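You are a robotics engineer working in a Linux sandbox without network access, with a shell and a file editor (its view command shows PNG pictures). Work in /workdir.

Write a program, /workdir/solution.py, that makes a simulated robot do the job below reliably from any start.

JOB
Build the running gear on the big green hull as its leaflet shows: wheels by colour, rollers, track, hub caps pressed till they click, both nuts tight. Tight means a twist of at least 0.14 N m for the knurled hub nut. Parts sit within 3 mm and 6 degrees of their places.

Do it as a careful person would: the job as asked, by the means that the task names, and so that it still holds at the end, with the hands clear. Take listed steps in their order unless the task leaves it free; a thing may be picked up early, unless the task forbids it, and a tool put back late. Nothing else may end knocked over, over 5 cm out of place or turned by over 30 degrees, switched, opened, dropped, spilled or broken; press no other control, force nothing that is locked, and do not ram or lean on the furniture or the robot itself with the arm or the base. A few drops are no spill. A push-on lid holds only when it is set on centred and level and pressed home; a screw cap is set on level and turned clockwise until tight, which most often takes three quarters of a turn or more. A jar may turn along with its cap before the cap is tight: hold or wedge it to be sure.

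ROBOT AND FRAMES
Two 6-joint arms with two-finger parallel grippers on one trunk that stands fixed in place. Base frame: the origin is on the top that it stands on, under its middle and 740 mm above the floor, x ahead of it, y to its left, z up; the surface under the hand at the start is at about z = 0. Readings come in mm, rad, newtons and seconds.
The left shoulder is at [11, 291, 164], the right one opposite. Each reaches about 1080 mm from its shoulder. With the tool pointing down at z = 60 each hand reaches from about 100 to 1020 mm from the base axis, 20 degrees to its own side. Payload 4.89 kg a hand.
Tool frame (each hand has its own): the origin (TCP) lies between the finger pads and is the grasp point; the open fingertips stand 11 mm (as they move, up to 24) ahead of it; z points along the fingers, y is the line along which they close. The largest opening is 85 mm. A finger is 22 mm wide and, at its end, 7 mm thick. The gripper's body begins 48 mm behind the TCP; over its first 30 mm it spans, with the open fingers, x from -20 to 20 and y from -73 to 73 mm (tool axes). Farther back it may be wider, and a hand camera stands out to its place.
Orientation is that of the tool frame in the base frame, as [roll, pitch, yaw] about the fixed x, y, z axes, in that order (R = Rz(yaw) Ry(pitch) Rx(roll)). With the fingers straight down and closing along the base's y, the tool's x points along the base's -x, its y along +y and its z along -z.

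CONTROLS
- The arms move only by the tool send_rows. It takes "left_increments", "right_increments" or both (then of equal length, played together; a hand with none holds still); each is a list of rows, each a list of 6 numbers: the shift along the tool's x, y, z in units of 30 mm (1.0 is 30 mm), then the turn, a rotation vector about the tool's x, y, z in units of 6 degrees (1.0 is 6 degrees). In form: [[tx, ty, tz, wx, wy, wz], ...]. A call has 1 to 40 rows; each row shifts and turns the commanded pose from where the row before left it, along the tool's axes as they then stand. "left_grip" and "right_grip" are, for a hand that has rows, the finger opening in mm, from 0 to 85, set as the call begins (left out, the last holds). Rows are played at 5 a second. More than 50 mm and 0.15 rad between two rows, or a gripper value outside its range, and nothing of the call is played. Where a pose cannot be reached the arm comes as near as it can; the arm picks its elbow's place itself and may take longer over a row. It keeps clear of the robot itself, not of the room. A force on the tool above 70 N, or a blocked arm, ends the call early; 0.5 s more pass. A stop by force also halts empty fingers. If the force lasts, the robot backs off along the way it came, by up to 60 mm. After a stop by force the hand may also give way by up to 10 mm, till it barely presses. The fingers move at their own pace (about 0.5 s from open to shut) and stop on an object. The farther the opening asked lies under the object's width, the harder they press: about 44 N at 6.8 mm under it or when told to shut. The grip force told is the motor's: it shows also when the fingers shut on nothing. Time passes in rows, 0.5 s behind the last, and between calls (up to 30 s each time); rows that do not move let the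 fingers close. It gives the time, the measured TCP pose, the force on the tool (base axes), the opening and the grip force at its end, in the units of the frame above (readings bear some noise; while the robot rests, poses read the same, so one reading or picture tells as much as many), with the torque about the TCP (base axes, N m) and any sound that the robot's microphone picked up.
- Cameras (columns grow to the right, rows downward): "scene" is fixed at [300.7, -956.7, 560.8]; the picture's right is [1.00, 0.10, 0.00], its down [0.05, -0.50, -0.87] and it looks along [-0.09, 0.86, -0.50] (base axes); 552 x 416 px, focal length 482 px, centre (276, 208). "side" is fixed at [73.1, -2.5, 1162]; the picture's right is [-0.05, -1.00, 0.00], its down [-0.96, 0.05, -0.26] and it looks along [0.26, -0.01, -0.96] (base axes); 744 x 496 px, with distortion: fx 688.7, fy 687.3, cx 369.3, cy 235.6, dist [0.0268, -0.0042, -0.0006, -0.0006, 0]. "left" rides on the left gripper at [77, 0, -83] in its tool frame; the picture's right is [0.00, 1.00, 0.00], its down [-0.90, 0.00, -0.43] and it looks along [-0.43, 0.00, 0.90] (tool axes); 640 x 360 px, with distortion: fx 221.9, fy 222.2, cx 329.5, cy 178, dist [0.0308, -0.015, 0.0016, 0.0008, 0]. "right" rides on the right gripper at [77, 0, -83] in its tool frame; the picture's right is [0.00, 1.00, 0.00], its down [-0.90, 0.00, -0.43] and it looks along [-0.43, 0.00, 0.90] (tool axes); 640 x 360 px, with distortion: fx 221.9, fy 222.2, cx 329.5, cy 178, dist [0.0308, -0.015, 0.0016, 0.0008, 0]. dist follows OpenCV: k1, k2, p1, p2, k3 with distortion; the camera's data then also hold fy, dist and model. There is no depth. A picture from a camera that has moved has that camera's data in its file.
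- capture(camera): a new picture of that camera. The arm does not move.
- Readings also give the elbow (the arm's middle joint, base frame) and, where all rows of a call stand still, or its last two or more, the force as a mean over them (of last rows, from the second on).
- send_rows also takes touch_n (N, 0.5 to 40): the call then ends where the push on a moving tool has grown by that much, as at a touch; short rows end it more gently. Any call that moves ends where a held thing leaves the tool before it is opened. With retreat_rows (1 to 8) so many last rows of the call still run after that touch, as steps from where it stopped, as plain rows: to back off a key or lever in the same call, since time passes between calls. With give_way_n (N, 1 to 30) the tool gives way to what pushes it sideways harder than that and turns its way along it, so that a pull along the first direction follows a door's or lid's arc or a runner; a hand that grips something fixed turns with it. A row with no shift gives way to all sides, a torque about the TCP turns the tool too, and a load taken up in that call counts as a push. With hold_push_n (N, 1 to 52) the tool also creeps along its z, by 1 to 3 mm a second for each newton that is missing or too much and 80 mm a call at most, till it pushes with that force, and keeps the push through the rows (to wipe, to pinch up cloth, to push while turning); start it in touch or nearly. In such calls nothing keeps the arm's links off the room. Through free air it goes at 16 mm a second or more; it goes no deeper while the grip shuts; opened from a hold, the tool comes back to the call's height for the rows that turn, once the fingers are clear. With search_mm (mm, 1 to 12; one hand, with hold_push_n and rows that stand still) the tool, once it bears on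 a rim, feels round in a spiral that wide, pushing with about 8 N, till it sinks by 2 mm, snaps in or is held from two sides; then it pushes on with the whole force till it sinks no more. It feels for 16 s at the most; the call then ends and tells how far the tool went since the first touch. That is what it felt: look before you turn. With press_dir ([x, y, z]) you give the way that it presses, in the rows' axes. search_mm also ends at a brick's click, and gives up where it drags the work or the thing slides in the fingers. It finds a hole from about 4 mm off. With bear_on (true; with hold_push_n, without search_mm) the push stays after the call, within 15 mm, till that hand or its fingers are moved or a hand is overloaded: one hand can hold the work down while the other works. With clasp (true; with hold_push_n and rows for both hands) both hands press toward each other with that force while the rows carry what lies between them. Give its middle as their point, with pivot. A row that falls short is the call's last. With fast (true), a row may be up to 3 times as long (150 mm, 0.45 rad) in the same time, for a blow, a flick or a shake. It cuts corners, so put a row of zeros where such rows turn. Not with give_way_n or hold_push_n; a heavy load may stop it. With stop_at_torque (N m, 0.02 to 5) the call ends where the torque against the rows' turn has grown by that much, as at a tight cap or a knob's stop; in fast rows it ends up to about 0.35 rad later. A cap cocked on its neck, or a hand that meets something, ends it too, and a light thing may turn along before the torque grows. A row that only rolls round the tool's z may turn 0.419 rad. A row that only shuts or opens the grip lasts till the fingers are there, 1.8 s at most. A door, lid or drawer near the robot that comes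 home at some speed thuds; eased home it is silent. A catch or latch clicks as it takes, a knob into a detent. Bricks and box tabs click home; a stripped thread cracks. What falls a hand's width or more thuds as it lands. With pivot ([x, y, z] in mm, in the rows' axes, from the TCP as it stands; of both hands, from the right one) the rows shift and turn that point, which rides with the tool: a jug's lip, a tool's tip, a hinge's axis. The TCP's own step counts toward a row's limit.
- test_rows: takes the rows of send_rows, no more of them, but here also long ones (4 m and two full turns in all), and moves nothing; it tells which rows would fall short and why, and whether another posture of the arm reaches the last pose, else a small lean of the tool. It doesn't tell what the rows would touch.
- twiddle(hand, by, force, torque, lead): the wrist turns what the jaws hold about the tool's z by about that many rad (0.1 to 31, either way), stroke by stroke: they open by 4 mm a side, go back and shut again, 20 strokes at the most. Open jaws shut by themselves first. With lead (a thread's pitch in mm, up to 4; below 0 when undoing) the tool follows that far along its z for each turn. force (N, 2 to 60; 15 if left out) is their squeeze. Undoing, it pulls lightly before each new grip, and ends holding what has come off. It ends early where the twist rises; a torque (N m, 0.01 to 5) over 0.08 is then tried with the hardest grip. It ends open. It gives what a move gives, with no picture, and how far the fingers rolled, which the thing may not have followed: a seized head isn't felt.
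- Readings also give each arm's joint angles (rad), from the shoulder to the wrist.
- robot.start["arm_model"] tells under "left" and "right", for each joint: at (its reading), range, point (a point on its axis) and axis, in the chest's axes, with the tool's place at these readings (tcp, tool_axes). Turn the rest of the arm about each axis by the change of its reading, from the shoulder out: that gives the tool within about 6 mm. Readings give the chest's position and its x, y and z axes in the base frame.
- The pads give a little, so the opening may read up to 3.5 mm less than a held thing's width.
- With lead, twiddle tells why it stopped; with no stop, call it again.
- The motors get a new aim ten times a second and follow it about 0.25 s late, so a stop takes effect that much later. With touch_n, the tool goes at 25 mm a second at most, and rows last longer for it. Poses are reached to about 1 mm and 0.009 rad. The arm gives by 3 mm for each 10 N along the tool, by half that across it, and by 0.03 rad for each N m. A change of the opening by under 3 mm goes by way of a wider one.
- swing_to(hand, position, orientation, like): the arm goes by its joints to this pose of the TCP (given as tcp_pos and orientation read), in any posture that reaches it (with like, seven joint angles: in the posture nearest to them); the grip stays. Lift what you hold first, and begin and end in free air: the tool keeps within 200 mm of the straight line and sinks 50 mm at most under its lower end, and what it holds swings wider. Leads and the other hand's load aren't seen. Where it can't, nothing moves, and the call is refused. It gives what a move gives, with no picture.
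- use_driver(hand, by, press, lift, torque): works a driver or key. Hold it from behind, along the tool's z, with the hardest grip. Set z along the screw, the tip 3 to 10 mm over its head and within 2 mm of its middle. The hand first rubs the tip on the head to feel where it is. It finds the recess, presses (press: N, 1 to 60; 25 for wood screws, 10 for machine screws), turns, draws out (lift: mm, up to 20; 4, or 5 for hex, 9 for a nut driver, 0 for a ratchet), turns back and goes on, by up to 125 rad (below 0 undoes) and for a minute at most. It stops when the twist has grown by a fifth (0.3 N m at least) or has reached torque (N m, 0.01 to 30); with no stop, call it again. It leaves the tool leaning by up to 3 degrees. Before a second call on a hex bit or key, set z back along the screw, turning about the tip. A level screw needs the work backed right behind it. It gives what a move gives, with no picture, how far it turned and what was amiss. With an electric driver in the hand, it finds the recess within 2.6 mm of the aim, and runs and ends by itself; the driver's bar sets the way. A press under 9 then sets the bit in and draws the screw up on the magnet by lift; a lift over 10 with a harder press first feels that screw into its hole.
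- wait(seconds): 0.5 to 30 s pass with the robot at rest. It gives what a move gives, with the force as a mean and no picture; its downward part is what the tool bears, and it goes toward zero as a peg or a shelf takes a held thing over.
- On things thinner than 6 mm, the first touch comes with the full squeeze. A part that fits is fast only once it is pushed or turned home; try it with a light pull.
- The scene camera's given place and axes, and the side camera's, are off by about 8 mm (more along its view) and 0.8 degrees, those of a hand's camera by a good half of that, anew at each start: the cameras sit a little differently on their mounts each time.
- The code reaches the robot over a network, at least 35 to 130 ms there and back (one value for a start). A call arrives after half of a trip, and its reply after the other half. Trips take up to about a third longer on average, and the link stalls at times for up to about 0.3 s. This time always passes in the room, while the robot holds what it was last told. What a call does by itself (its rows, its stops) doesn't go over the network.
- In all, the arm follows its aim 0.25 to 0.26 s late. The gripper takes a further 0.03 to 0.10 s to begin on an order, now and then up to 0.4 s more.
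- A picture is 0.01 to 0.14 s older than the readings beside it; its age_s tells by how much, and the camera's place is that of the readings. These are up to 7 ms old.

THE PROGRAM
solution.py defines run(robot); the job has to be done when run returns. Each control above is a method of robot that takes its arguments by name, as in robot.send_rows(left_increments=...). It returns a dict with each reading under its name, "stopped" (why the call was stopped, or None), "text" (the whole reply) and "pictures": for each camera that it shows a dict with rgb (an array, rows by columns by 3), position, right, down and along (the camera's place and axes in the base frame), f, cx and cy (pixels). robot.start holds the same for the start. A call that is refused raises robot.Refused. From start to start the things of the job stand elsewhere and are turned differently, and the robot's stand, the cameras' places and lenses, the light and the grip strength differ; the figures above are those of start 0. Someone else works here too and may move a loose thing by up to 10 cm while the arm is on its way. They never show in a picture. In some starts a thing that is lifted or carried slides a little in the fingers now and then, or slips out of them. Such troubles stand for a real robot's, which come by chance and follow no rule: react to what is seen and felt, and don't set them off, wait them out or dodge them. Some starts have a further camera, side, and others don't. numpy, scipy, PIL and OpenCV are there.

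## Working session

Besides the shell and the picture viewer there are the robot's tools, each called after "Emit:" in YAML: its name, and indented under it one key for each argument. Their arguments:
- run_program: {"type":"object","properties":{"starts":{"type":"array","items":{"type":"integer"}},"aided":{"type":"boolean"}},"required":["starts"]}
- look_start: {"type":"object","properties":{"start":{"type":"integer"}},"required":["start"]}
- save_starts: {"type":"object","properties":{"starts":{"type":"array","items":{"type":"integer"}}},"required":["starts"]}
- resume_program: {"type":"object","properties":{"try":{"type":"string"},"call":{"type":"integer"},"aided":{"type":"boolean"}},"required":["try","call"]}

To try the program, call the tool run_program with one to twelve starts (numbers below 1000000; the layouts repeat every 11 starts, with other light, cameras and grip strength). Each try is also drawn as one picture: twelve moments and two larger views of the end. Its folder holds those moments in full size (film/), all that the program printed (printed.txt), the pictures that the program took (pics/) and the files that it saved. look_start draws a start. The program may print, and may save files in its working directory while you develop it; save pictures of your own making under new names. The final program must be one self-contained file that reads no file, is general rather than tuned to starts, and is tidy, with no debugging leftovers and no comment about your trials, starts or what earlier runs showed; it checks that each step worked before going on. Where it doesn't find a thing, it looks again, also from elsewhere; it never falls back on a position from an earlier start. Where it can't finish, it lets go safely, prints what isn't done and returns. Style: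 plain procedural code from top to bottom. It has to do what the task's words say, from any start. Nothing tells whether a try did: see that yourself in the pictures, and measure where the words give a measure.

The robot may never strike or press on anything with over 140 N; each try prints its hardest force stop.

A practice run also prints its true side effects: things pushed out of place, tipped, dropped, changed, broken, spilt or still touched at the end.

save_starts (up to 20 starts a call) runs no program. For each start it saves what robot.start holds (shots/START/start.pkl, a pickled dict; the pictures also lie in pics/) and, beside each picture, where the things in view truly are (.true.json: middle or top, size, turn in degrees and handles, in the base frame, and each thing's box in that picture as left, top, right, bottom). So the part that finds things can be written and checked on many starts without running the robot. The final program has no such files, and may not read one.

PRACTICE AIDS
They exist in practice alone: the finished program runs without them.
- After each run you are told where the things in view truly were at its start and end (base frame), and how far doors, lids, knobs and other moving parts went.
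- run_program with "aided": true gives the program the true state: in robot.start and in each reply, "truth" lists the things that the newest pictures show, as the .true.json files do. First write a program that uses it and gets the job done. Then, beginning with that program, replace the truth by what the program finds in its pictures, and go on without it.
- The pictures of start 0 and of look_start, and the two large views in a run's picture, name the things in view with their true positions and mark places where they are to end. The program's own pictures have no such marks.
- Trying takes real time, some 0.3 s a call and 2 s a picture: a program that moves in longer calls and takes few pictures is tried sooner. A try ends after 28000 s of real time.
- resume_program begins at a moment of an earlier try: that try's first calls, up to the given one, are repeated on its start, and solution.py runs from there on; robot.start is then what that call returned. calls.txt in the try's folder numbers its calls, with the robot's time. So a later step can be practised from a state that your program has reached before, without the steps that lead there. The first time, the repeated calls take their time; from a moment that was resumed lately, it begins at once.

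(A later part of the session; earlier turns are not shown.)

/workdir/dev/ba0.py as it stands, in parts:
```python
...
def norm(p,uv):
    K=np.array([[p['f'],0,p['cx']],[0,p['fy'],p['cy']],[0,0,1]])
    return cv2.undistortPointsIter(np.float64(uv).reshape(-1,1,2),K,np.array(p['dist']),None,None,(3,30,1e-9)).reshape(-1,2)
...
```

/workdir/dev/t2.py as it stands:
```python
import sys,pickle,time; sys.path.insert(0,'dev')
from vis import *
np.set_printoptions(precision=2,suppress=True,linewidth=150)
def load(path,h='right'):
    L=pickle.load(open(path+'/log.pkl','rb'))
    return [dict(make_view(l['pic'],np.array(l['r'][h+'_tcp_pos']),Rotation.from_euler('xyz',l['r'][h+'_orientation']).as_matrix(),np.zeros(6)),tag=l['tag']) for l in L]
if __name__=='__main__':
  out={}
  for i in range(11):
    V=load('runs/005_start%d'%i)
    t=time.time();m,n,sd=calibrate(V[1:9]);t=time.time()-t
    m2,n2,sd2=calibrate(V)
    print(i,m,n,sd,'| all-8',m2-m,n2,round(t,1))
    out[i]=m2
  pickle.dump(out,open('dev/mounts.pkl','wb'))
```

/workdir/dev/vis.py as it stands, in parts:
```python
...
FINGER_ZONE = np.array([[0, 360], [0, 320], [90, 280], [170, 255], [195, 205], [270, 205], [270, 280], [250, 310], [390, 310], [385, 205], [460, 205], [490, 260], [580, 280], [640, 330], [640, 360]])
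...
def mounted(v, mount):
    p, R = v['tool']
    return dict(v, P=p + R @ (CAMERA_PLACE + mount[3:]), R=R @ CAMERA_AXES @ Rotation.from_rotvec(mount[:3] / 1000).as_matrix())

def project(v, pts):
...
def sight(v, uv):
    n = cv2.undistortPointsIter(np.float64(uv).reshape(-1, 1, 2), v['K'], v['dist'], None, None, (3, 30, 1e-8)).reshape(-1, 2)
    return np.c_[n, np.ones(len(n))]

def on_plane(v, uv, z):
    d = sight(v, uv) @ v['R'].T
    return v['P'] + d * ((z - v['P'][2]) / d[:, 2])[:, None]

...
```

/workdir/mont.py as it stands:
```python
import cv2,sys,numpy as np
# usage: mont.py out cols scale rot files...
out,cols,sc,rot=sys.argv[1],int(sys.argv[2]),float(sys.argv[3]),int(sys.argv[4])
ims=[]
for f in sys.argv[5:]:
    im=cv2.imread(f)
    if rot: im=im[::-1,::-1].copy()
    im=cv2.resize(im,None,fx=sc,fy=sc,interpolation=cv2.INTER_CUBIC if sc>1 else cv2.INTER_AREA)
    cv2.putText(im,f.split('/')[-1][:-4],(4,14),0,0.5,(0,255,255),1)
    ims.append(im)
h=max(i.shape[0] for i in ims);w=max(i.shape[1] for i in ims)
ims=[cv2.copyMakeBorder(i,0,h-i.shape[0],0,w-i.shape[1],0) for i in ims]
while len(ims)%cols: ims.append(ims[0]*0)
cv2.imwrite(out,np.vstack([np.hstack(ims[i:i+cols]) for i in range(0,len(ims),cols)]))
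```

View /workdir/v/a.png

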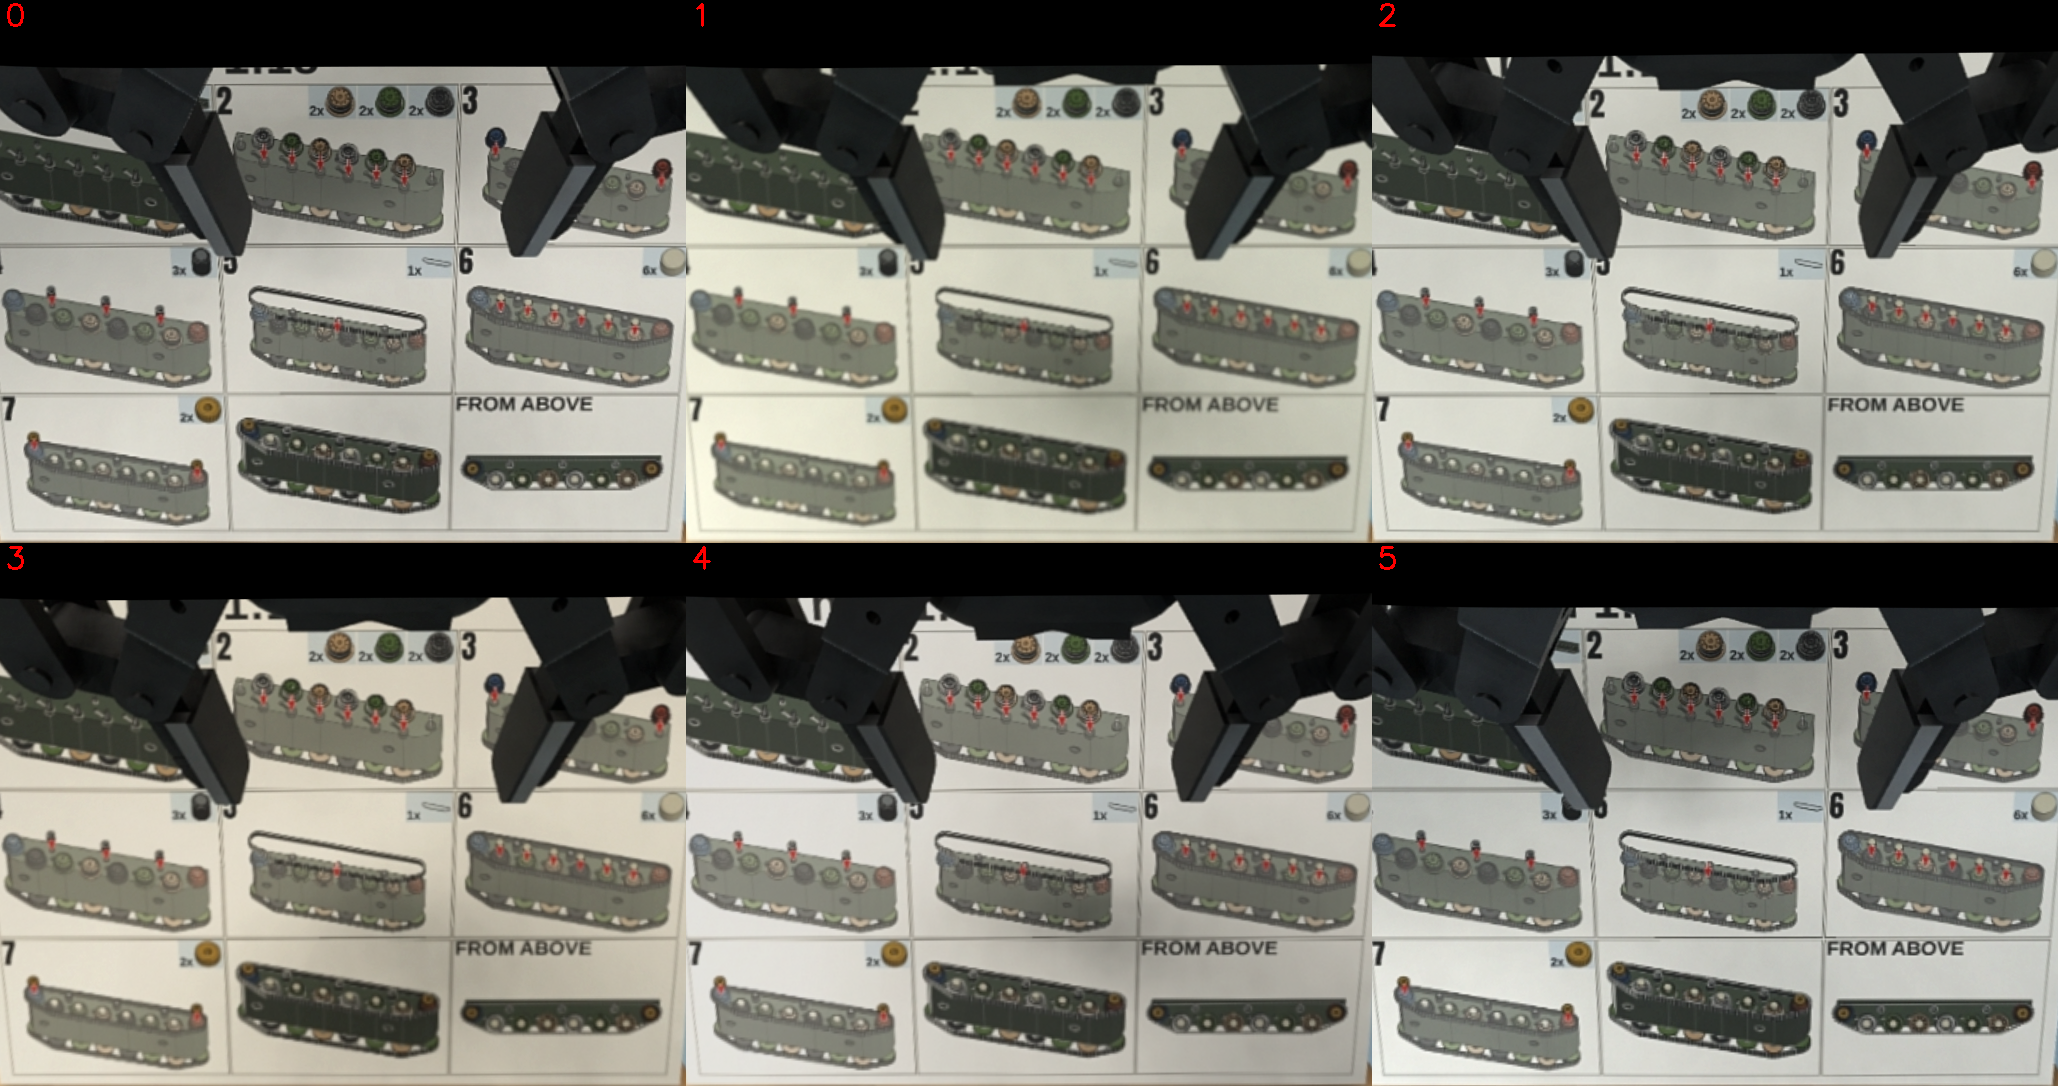

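View /workdir/v/b.png

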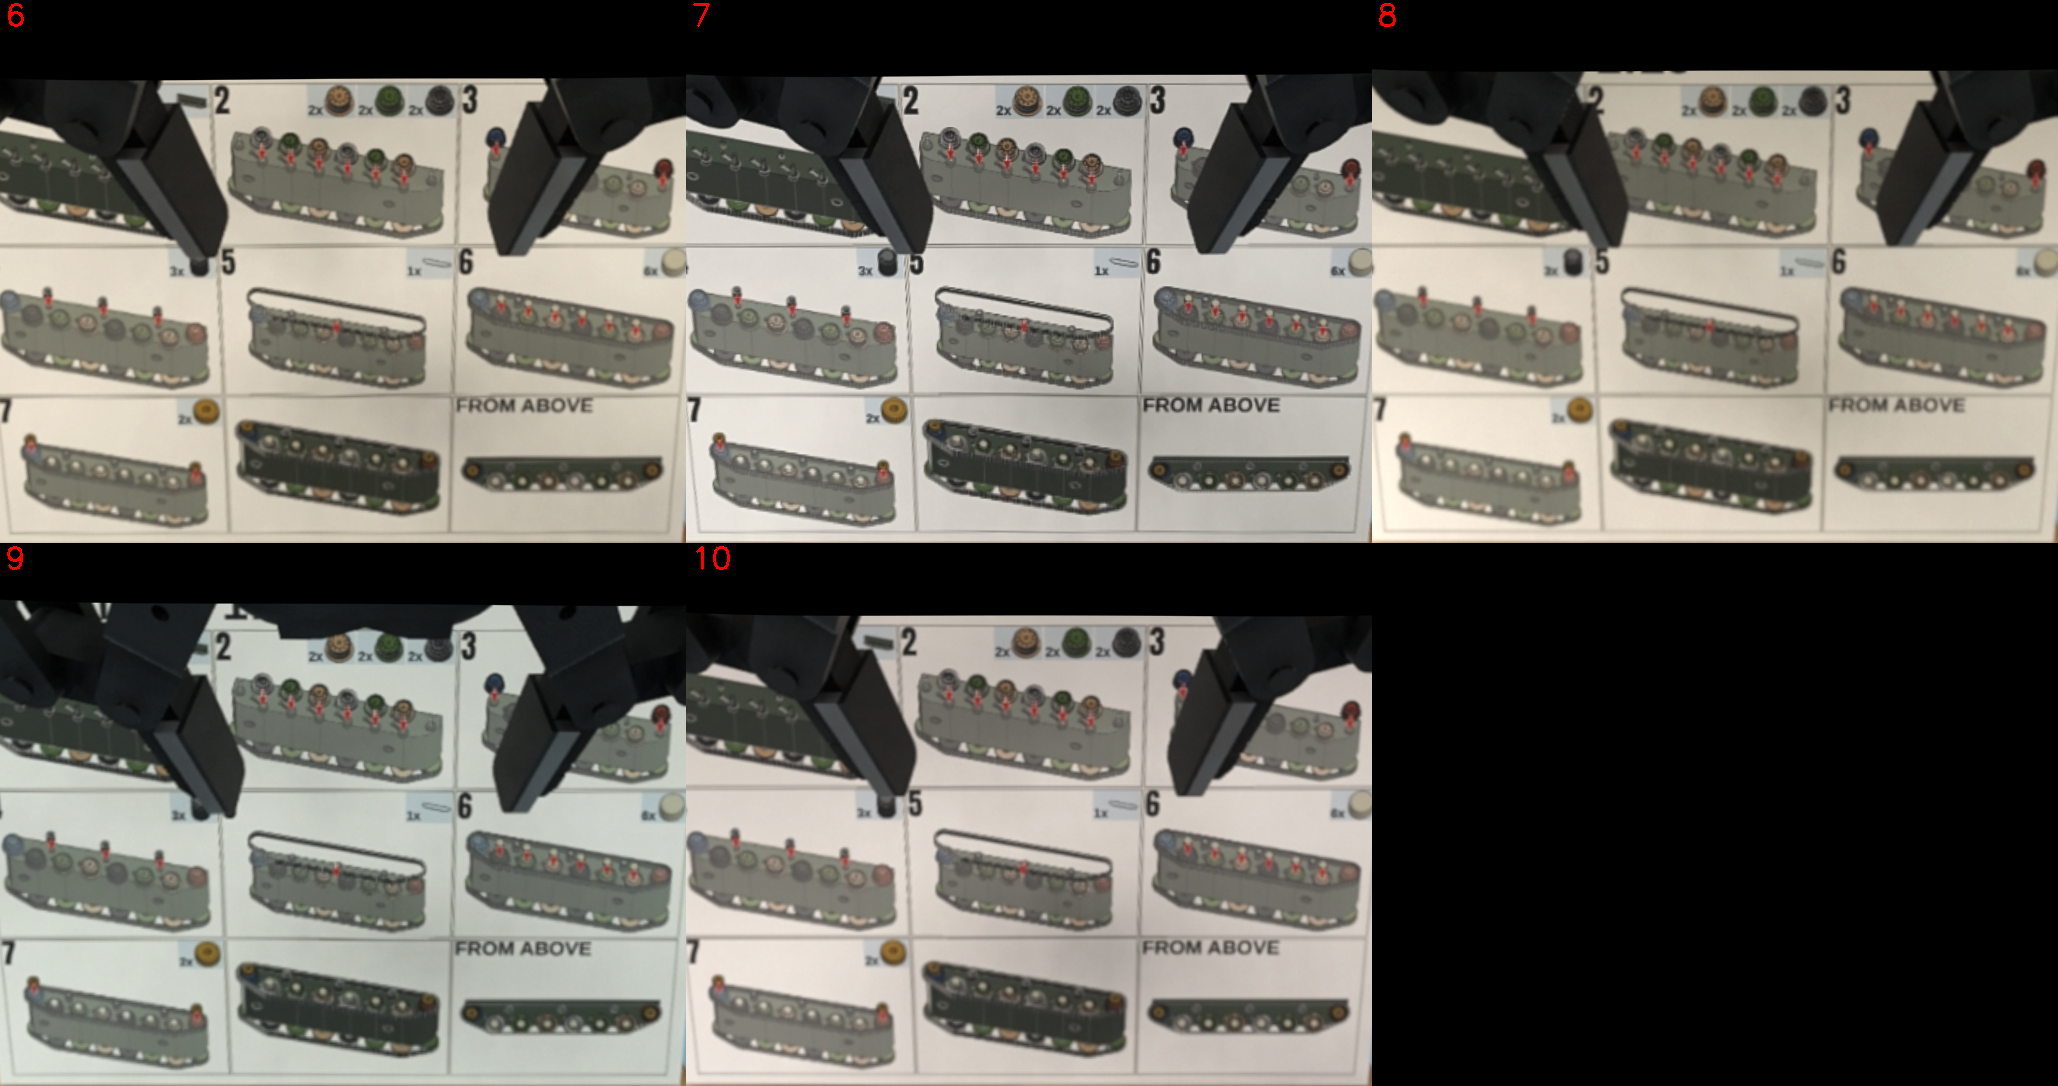

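```bash
cd /workdir && cat > dev/t5.py <<'E'
import sys; sys.path.insert(0,'dev')
from t2 import *
M=pickle.load(open('dev/mounts.pkl','rb'))
i=int(sys.argv[1])
V=[mounted(v,M[i][1]) for v in load('runs/005_start%d'%i)]
print(M[i][0][:3])
ims=[]
for k in map(int,sys.argv[2:]):
    im=V[k]['rgb'][:,:,::-1];im=np.clip(im*(200/np.percentile(im,85)),0,255).astype(np.uint8)
    im=cv2.resize(im,None,fx=1.5,fy=1.5,interpolation=2)[::-1,::-1].copy()
    cv2.putText(im,str(k),(5,25),0,1,(0,0,255),2);ims.append(im)
cv2.imwrite('v/a.png',np.vstack([np.hstack(ims[i:i+2]) for i in range(0,len(ims),2)]))
E
python3 dev/t5.py 4 12 13 16 17 0 2
```

```text
[ 382.8  -214.87    0.02]
```

View /workdir/v/a.png

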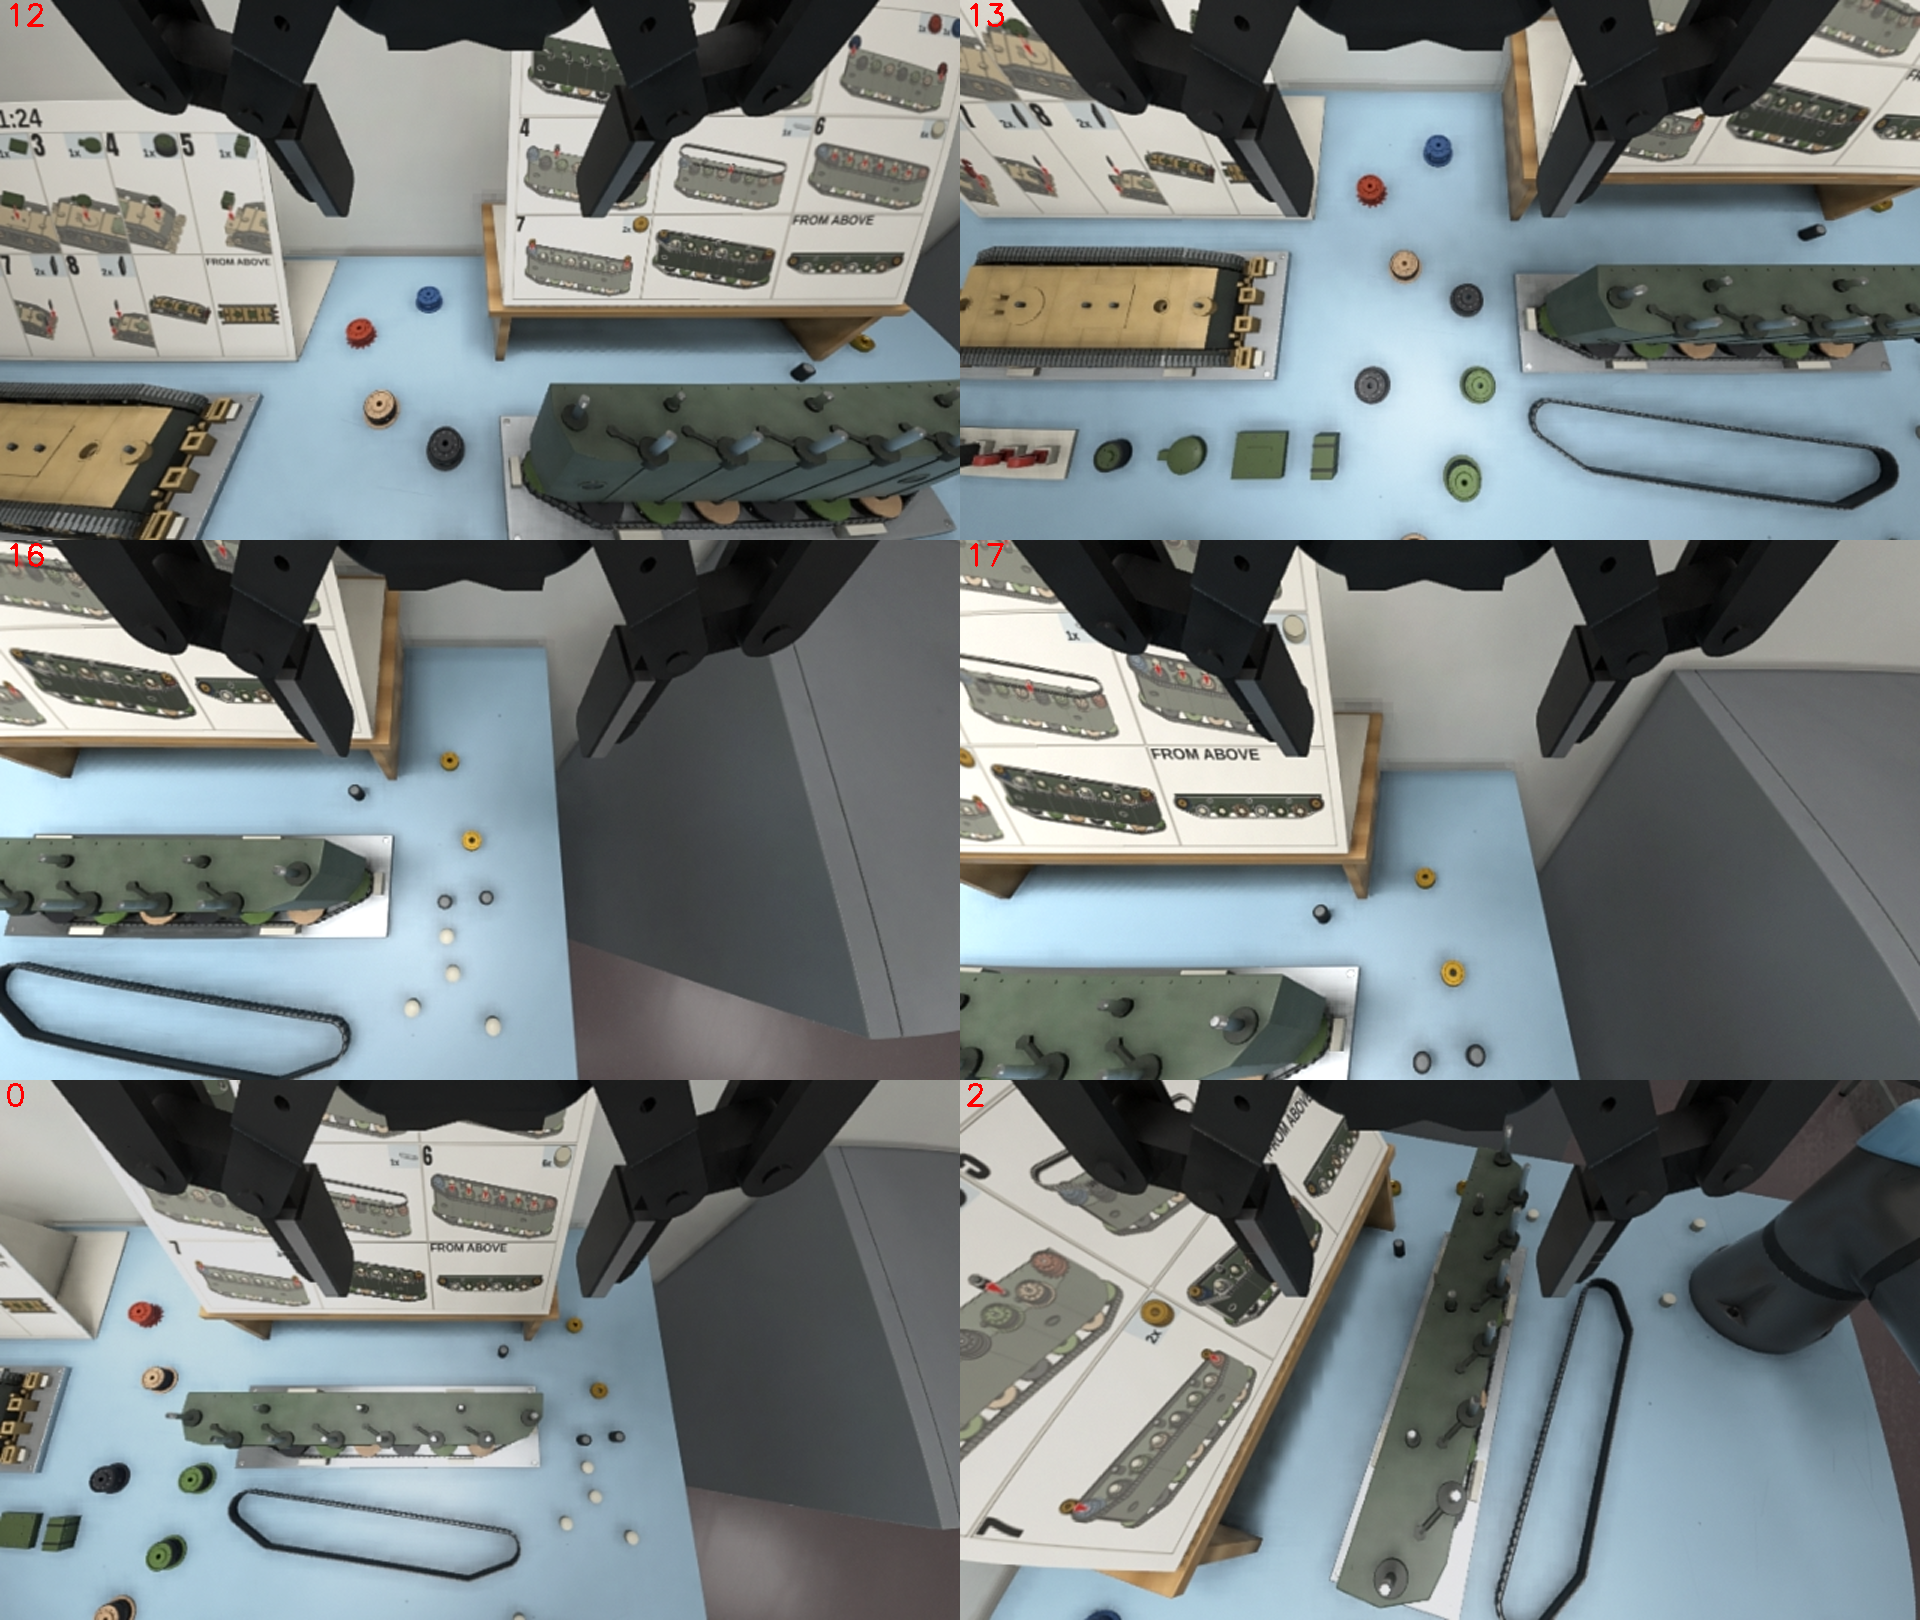

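```bash
cd /workdir && cat > dev/t6.py <<'E'
import sys; sys.path.insert(0,'dev')
from t2 import *
M=pickle.load(open('dev/mounts.pkl','rb'))
i=4
V=[mounted(v,M[i][1]) for v in load('runs/005_start%d'%i)]
H=np.array([383,-215,0])
def uv(p): return [639.5-p[0]/1.5,359.5-p[1]/1.5]
def tri(obs):
    A=0;b=0
    for k,p in obs.items():
        d=sight(V[k],[uv(p)])[0]@V[k]['R'].T;d/=np.linalg.norm(d);m=np.eye(3)-np.outer(d,d);A=A+m;b=b+m@V[k]['P']
    X=np.linalg.solve(A,b);return X-H,[np.linalg.norm(project(V[k],X[None])[0]-uv(p)).round(1) for k,p in obs.items()]
def onz(k,p,z=0): return on_plane(V[k],[uv(p)],z)[0]-H
print('leg L',onz(12,(497,360)),onz(13,(550,220)),onz(12,(504,360)))
print('leg R',onz(16,(396,239)),onz(17,(408,357)),onz(16,(388,239)))
print('top LF',tri({12:(489,306),0:(199,230),2:(212,490)}))
print('top RF',tri({12:(908,305),16:(388,198),17:(408,312),0:(558,233)}))
print('top RB',tri({16:(398,50),17:(422,173)}))
print('top LB',tri({12:(483,204),13:(548,30)}))
print('leaf BL',tri({12:(504,304),0:(203,228),2:(200,488)}))
print('leaf BR',tri({12:(905,303),16:(371,197),17:(388,311)}))
print('sand BR',tri({12:(296,360),13:(353,218),0:(97,257)}))
print('sand back',onz(12,(335,261)),onz(13,(365,97)))
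print('cab front top',tri({16:(870,497),0:(945,448)}))
print('cab back top',tri({17:(716,130),0:(828,68)}))
print('table RB',onz(16,(546,106)),onz(17,(556,231)), 'edge',onz(16,(577,535)))
print('plate',onz(16,(392,296),6),onz(16,(387,397),6),onz(13,(555,275),6),onz(13,(562,374),6))
print('sand plate',onz(13,(328,251),6),onz(13,(316,379),6))
print('sand top',tri({12:(188,400),13:(265,268)}),tri({12:(130,450),13:(240,305)}))
print('acc',onz(13,(378,478)),onz(13,(352,478)),onz(13,(378,432),20),onz(13,(110,478)))
E
python3 dev/t6.py; python3 dev/t5.py 4 14 15 18 8 6 7; python3 mont.py v/b.png 2 1.6 0 shots/4/pics/000_scene.png shots/1/pics/000_scene.png shots/2/pics/000_scene.png shots/8/pics/000_scene.png
```

```text
leg L [155.31 208.65   0.  ] [155.31 210.29   0.  ] [155.31 199.49   0.  ]
leg R [ 155.3  -209.42    0.  ] [ 156.22 -211.35    0.  ] [ 155.23 -199.16    0.  ]
top LF (array([156.6 , 219.99, 110.88]), [np.float64(3.1), np.float64(3.1), np.float64(12.1)])
top RF (array([ 155.19, -224.5 ,  110.56]), [np.float64(0.7), np.float64(0.7), np.float64(1.5), np.float64(0.8)])
top RB (array([ 229.83, -245.18,  203.33]), [np.float64(2.4), np.float64(2.0)])
top LB (array([333.52, 227.22, 116.62]), [np.float64(2.4), np.float64(3.8)])
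leaf BL (array([154.4 , 209.94, 121.62]), [np.float64(2.8), np.float64(1.5), np.float64(3.8)])
leaf BR (array([ 151.21, -210.22,  119.2 ]), [np.float64(0.3), np.float64(0.3), np.float64(0.4)])
sand BR (array([157.06, 468.5 ,  -0.36]), [np.float64(0.8), np.float64(0.6), np.float64(0.2)])
sand back [345.28 471.35   0.  ] [346.11 466.07   0.  ]
cab front top (array([ -82.15, -558.06,  162.81]), [np.float64(0.7), np.float64(0.5)])
cab back top (array([ 347.31, -551.46,  170.36]), [np.float64(0.8), np.float64(0.8)])
table RB [ 359.96 -414.79    0.  ] [ 356.52 -417.42    0.  ] edge [-168.45 -414.74    0.  ]
plate [  79.42 -210.05    6.  ] [ -35.46 -211.68    6.  ] [ 79.21 210.65   6.  ] [-37.14 211.15   6.  ]
sand plate [109.3  491.89   6.  ] [-42.3  488.13   6.  ]
sand top (array([ 74.83, 530.97,  57.68]), [np.float64(3.6), np.float64(2.7)]) (array([ 31.29, 551.92,  59.03]), [np.float64(0.8), np.float64(0.5)])
acc [-142.11  412.97    0.  ] [-141.93  440.3     0.  ] [-94.44 411.74  20.  ] [-141.66  693.03    0.  ]
[ 382.8  -214.87    0.02]
```

View /workdir/v/a.png

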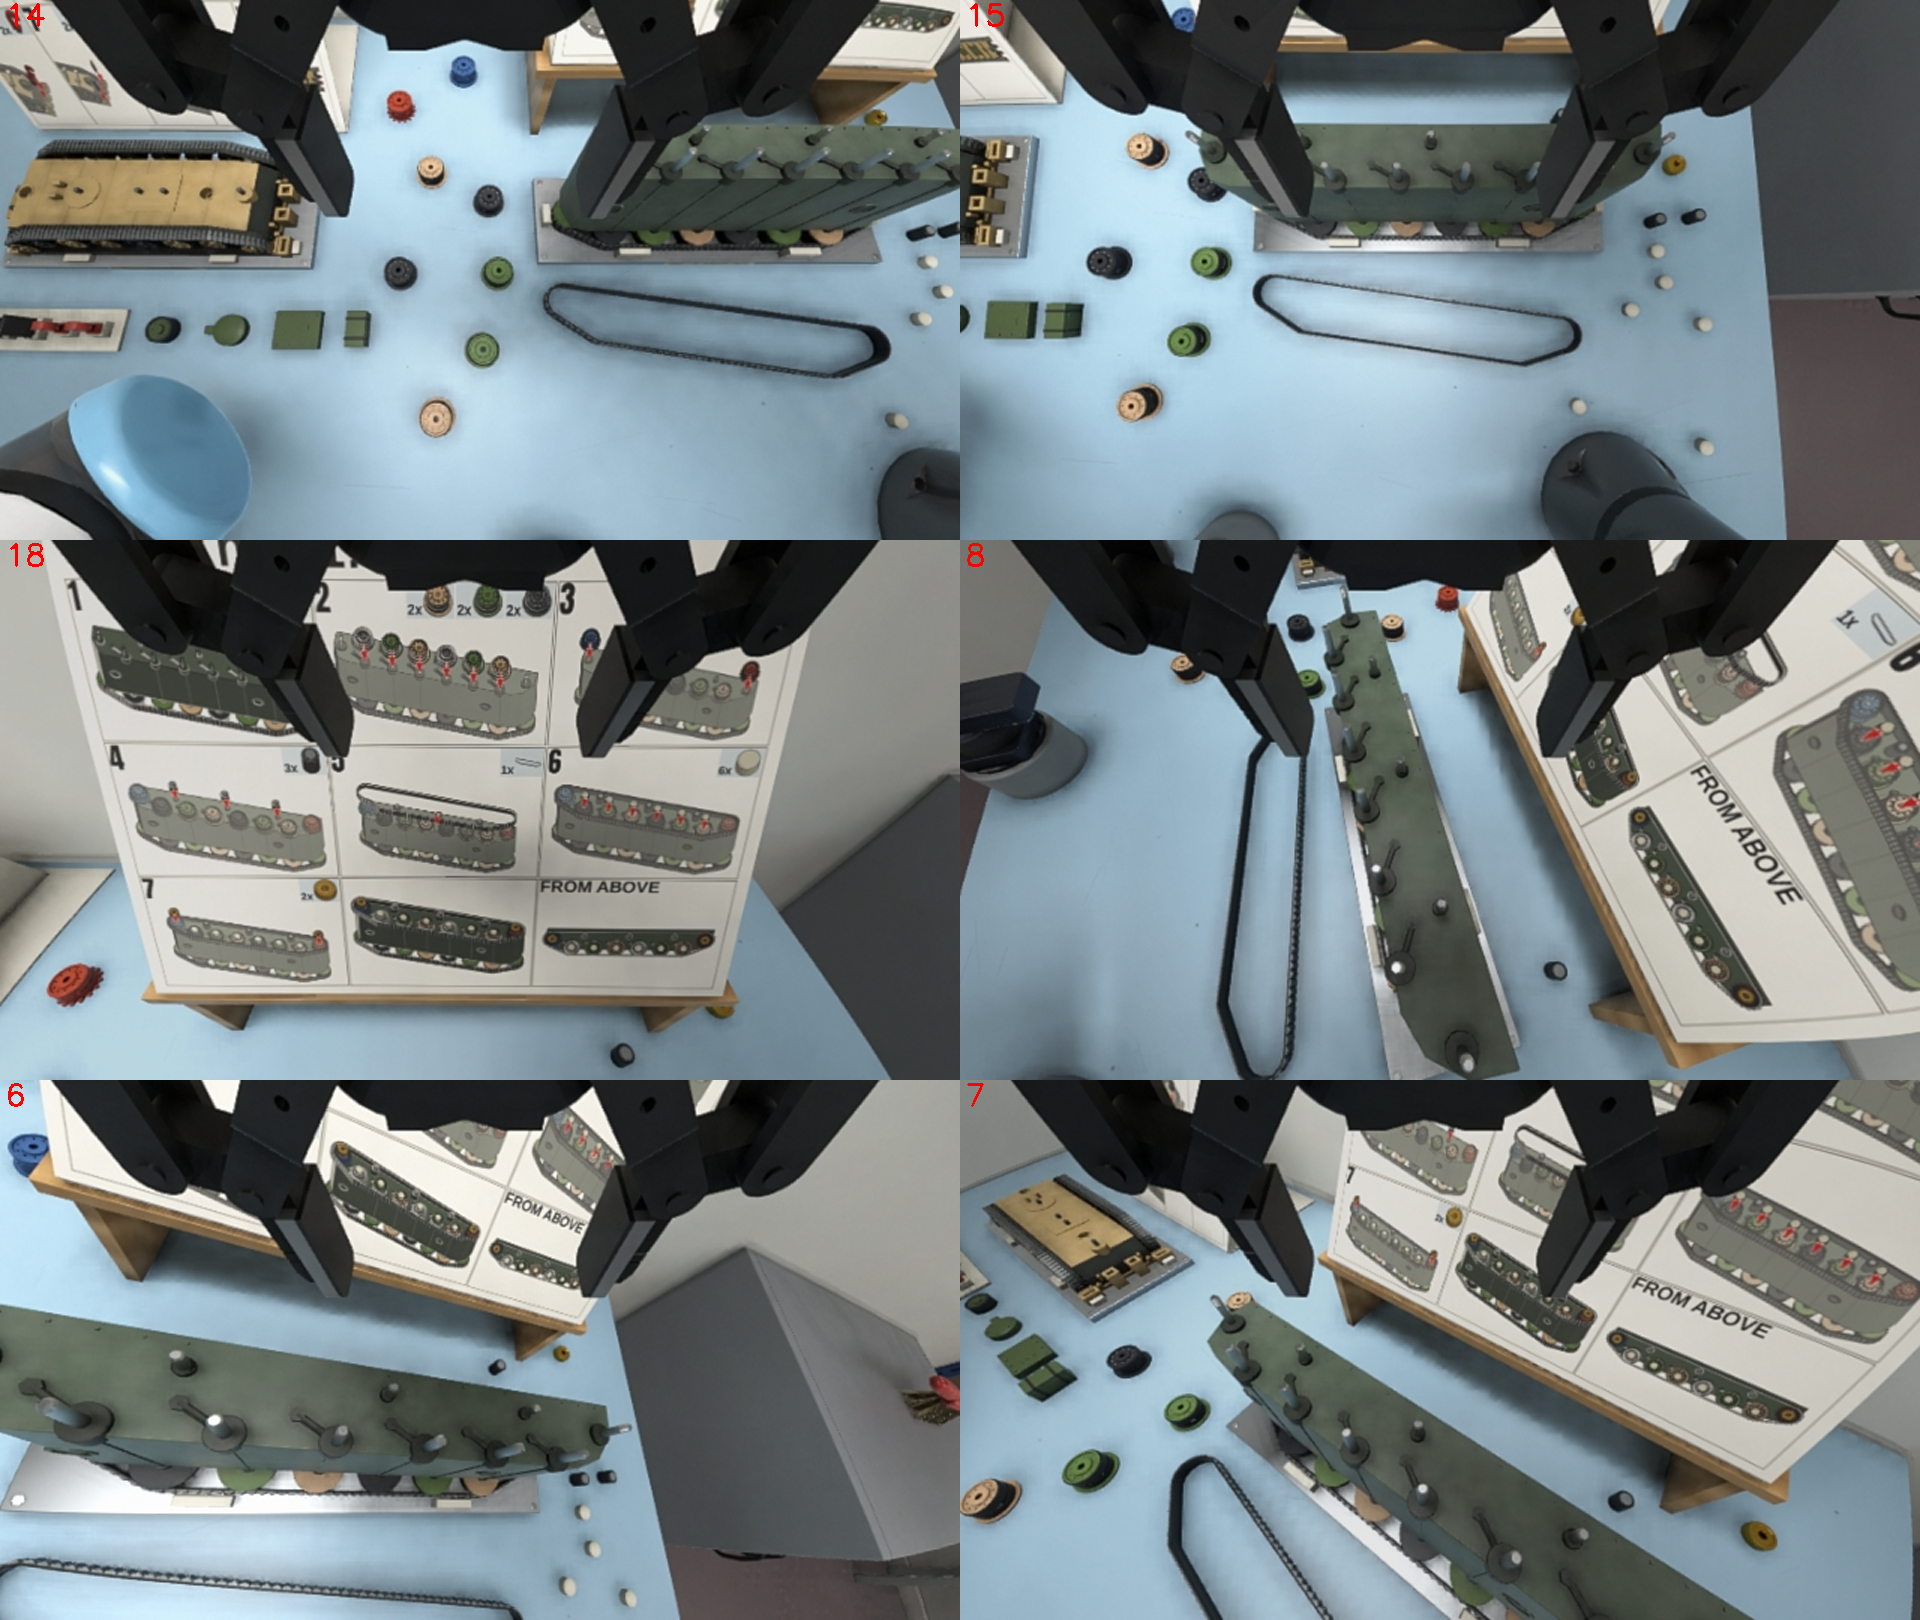

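View /workdir/v/b.png

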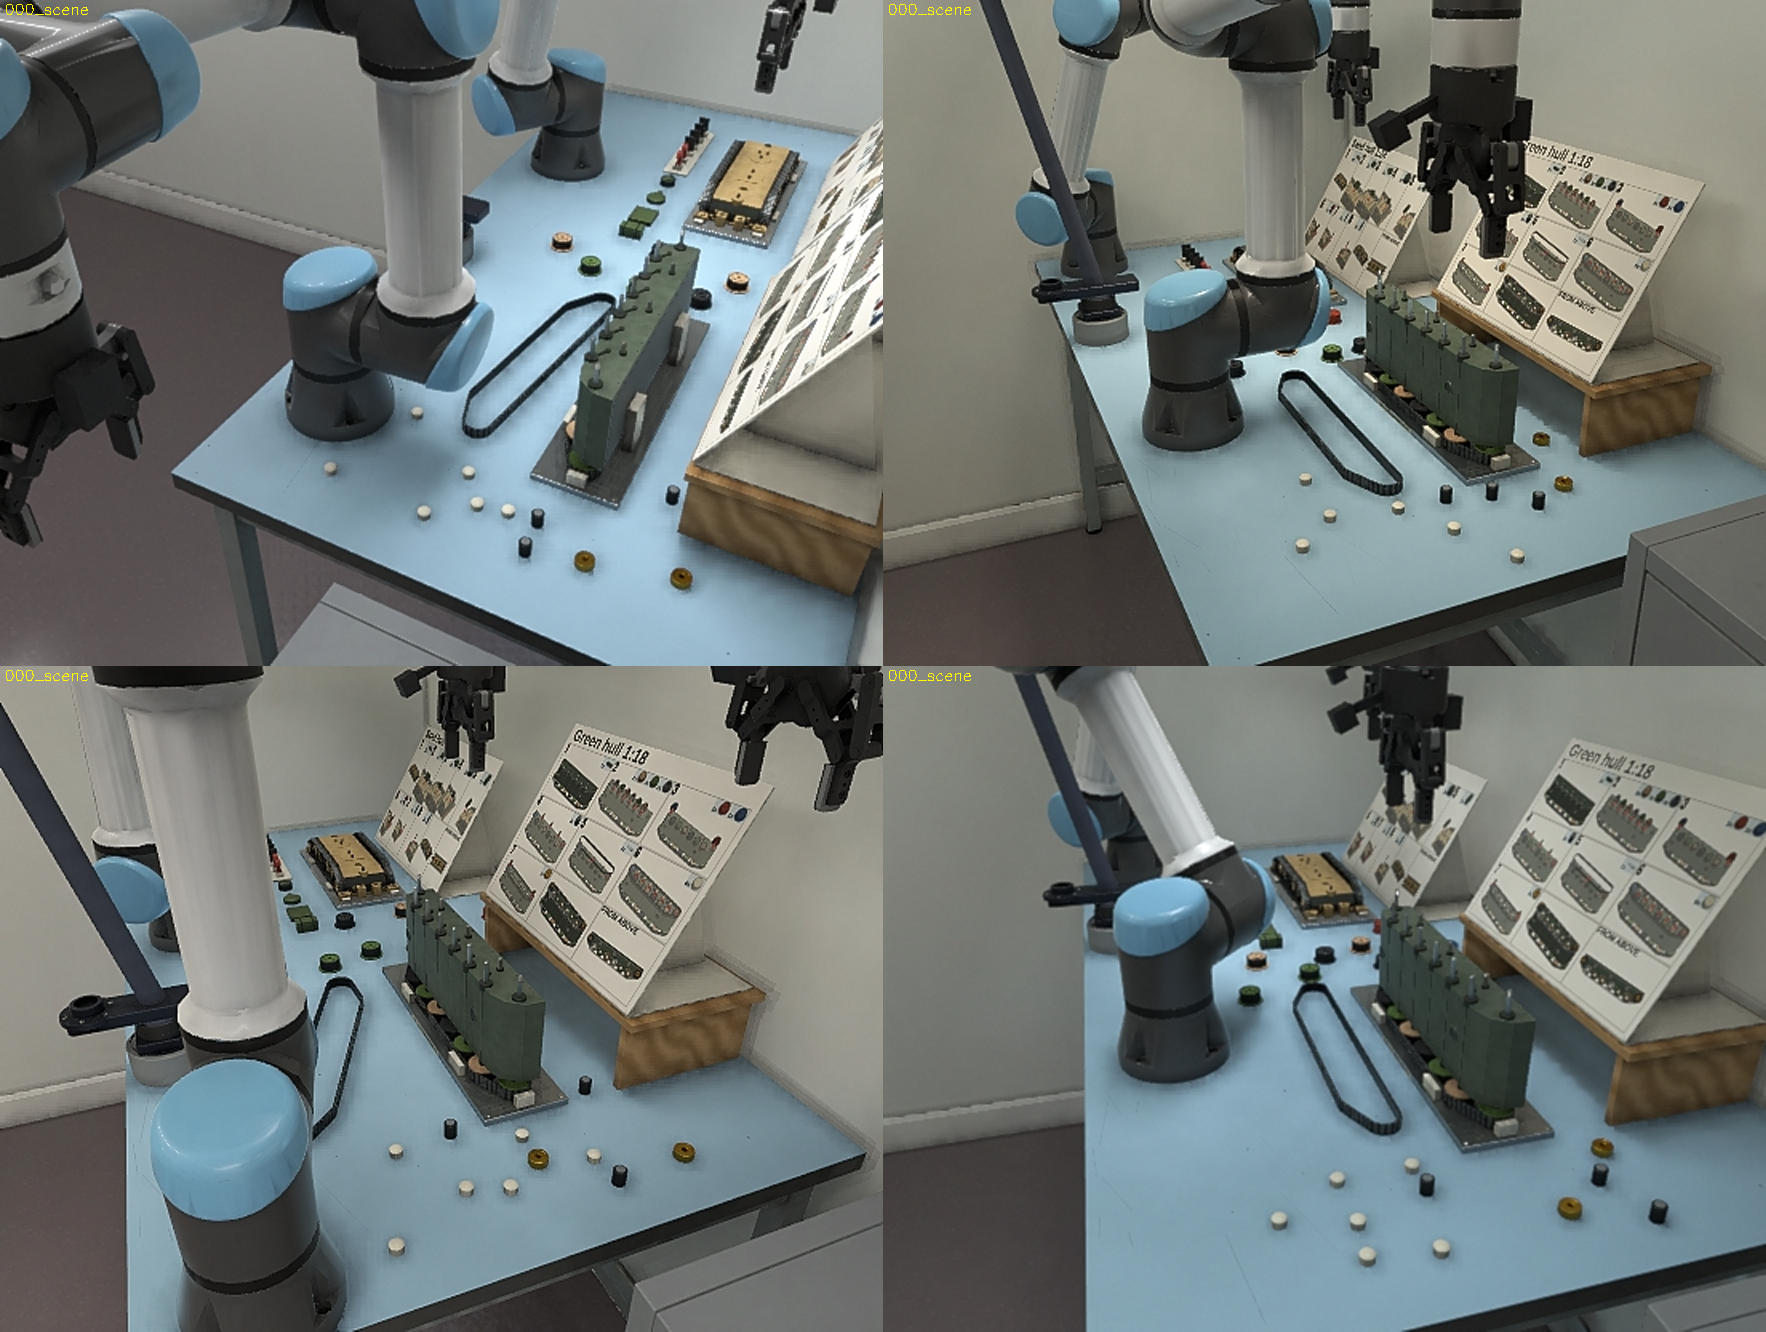

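```bash
cd /workdir && cat > dev/t7.py <<'E'
import sys,json,glob; sys.path.insert(0,'dev')
from t2 import *
M=pickle.load(open('dev/mounts.pkl','rb'))
Y={0:-115,1:-515,2:-65,3:-215,4:-215,5:-115,6:-115,7:-115,8:-515,9:-515,10:-115}
def cloud(i):
    views=[mounted(v,M[i][1]) for v in load('runs/005_start%d'%i)]
    mask = np.full((360,640), 255, np.uint8);cv2.fillPoly(mask, [FINGER_ZONE], 0)
    sift = cv2.SIFT_create(1500, contrastThreshold=.012, enable_precise_upscale=True);F=[]
    for v in views:
        keys, desc = sift.detectAndCompute(cv2.cvtColor(v['rgb'], cv2.COLOR_RGB2GRAY), mask)
        F.append((sight(v, [k.pt for k in keys])@v['R'].T, np.sqrt(desc / desc.sum(1, keepdims=True))))
    out=[]
    for a in range(len(views)):
        for b in range(a):
            if np.linalg.norm(views[a]['P'] - views[b]['P']) < 100: continue
            like = F[a][1] @ F[b][1].T;j = like.argmax(1)
            second, first = (1.000001 - np.partition(like, -2, axis=1)[:, -2:]).T
            for k in np.nonzero((like.argmax(0)[j] == np.arange(len(j))) & (first < .64 * second))[0]:
                u,w=F[a][0][k],F[b][0][j[k]];t=np.linalg.lstsq(np.c_[u,-w],views[b]['P']-views[a]['P'],rcond=None)[0]
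                p,q=views[a]['P']+t[0]*u,views[b]['P']+t[1]*w
                if np.linalg.norm(p-q)<.7 and t.min()>0 and u@w/np.linalg.norm(u)/np.linalg.norm(w)<.97: out.append((p+q)/2)
    return np.array(out)-[383,Y[i],0]
C=np.vstack([cloud(i) for i in (0,2,4,1)])
for name,sel in (('green',(abs(C[:,1])<200)&(C[:,0]>160)&(C[:,2]>125)),('sand',(C[:,1]>480)&(C[:,0]>165)&(C[:,2]>10))):
    c=C[sel];s=least_squares(lambda x:c[:,0]-x[0]-x[1]*c[:,2],[100,.6],loss='cauchy',f_scale=1);print(name,len(c),s.x,np.median(abs(s.fun)),c[abs(s.fun)<2].max(0))
for i,pts in ((2,[(774,123),(577,58),(503,92)]),(1,[(1705-883,180),(1490-883,136)])):
    st=pickle.load(open('shots/%d/start.pkl'%i,'rb'));p=st['pictures']['scene']
    R=np.c_[p['right'],p['down'],p['along']]
    for q in pts:
        d=R@np.array([(q[0]/1.6-p['cx'])/p['f'],(q[1]/1.6-p['cy'])/p['f'],1]);P=np.array(p['position'])-[383,Y[i],0]
        print(i,q,[(P+d*(y-P[1])/d[1]).round() for y in (-210,210,468)])
for i in range(11):
    T=json.load(open(glob.glob('shots/%d/pics/*scene.true.json'%i)[0]))
    if i==0: print(T if len(str(T))<600 else str(T)[:600])
E
python3 dev/t7.py
```

```text
green 6461 [84.86  0.58] 0.6012197027575326 [257.66 198.99 300.55]
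sand 57 [148.82   0.58] 2.0282598644691774 [276.23 787.62 220.72]
2 (774, 123) [array([ 305., -210.,  389.]), array([749., 210., 254.]), array([1022.,  468.,  172.])]
2 (577, 58) [array([  49., -210.,  470.]), array([312., 210., 394.]), array([473., 468., 347.])]
2 (503, 92) [array([ -25., -210.,  446.]), array([185., 210., 352.]), array([314., 468., 294.])]
1 (822, 180) [array([ 295., -210.,  375.]), array([725., 210., 250.]), array([988., 468., 173.])]
1 (607, 136) [array([ -37., -210.,  455.]), array([236., 210., 367.]), array([404., 468., 313.])]
{'time_s': 0.0, 'things': [{'name': 'road wheel', 'centre': [337.0, 326.0, 10.0], 'size': [41.0, 41.0, 20.0], 'yaw': -165.0, 'tilt': 0, 'foot_top_z': [0.0, 20.0], 'box': [318, 144, 332, 156]}, {'name': 'road wheel', 'centre': [140.0, 126.0, 10.0], 'size': [41.0, 41.0, 20.0], 'yaw': -51.0, 'tilt': 0, 'foot_top_z': [0.0, 20.0], 'box': [239, 173, 255, 187]}, {'name': 'road wheel', 'centre': [432.0, 238.0, 10.0], 'size': [41.0, 41.0, 20.0], 'yaw': 128.0, 'tilt': 0, 'foot_top_z': [0.0, 20.0]}, {'name': 'road wheel', 'centre': [507.0, 42.0, 10.0], 'size': [41.0, 41.0, 20.0], 'yaw': 69.0, 'tilt': 0, 
```

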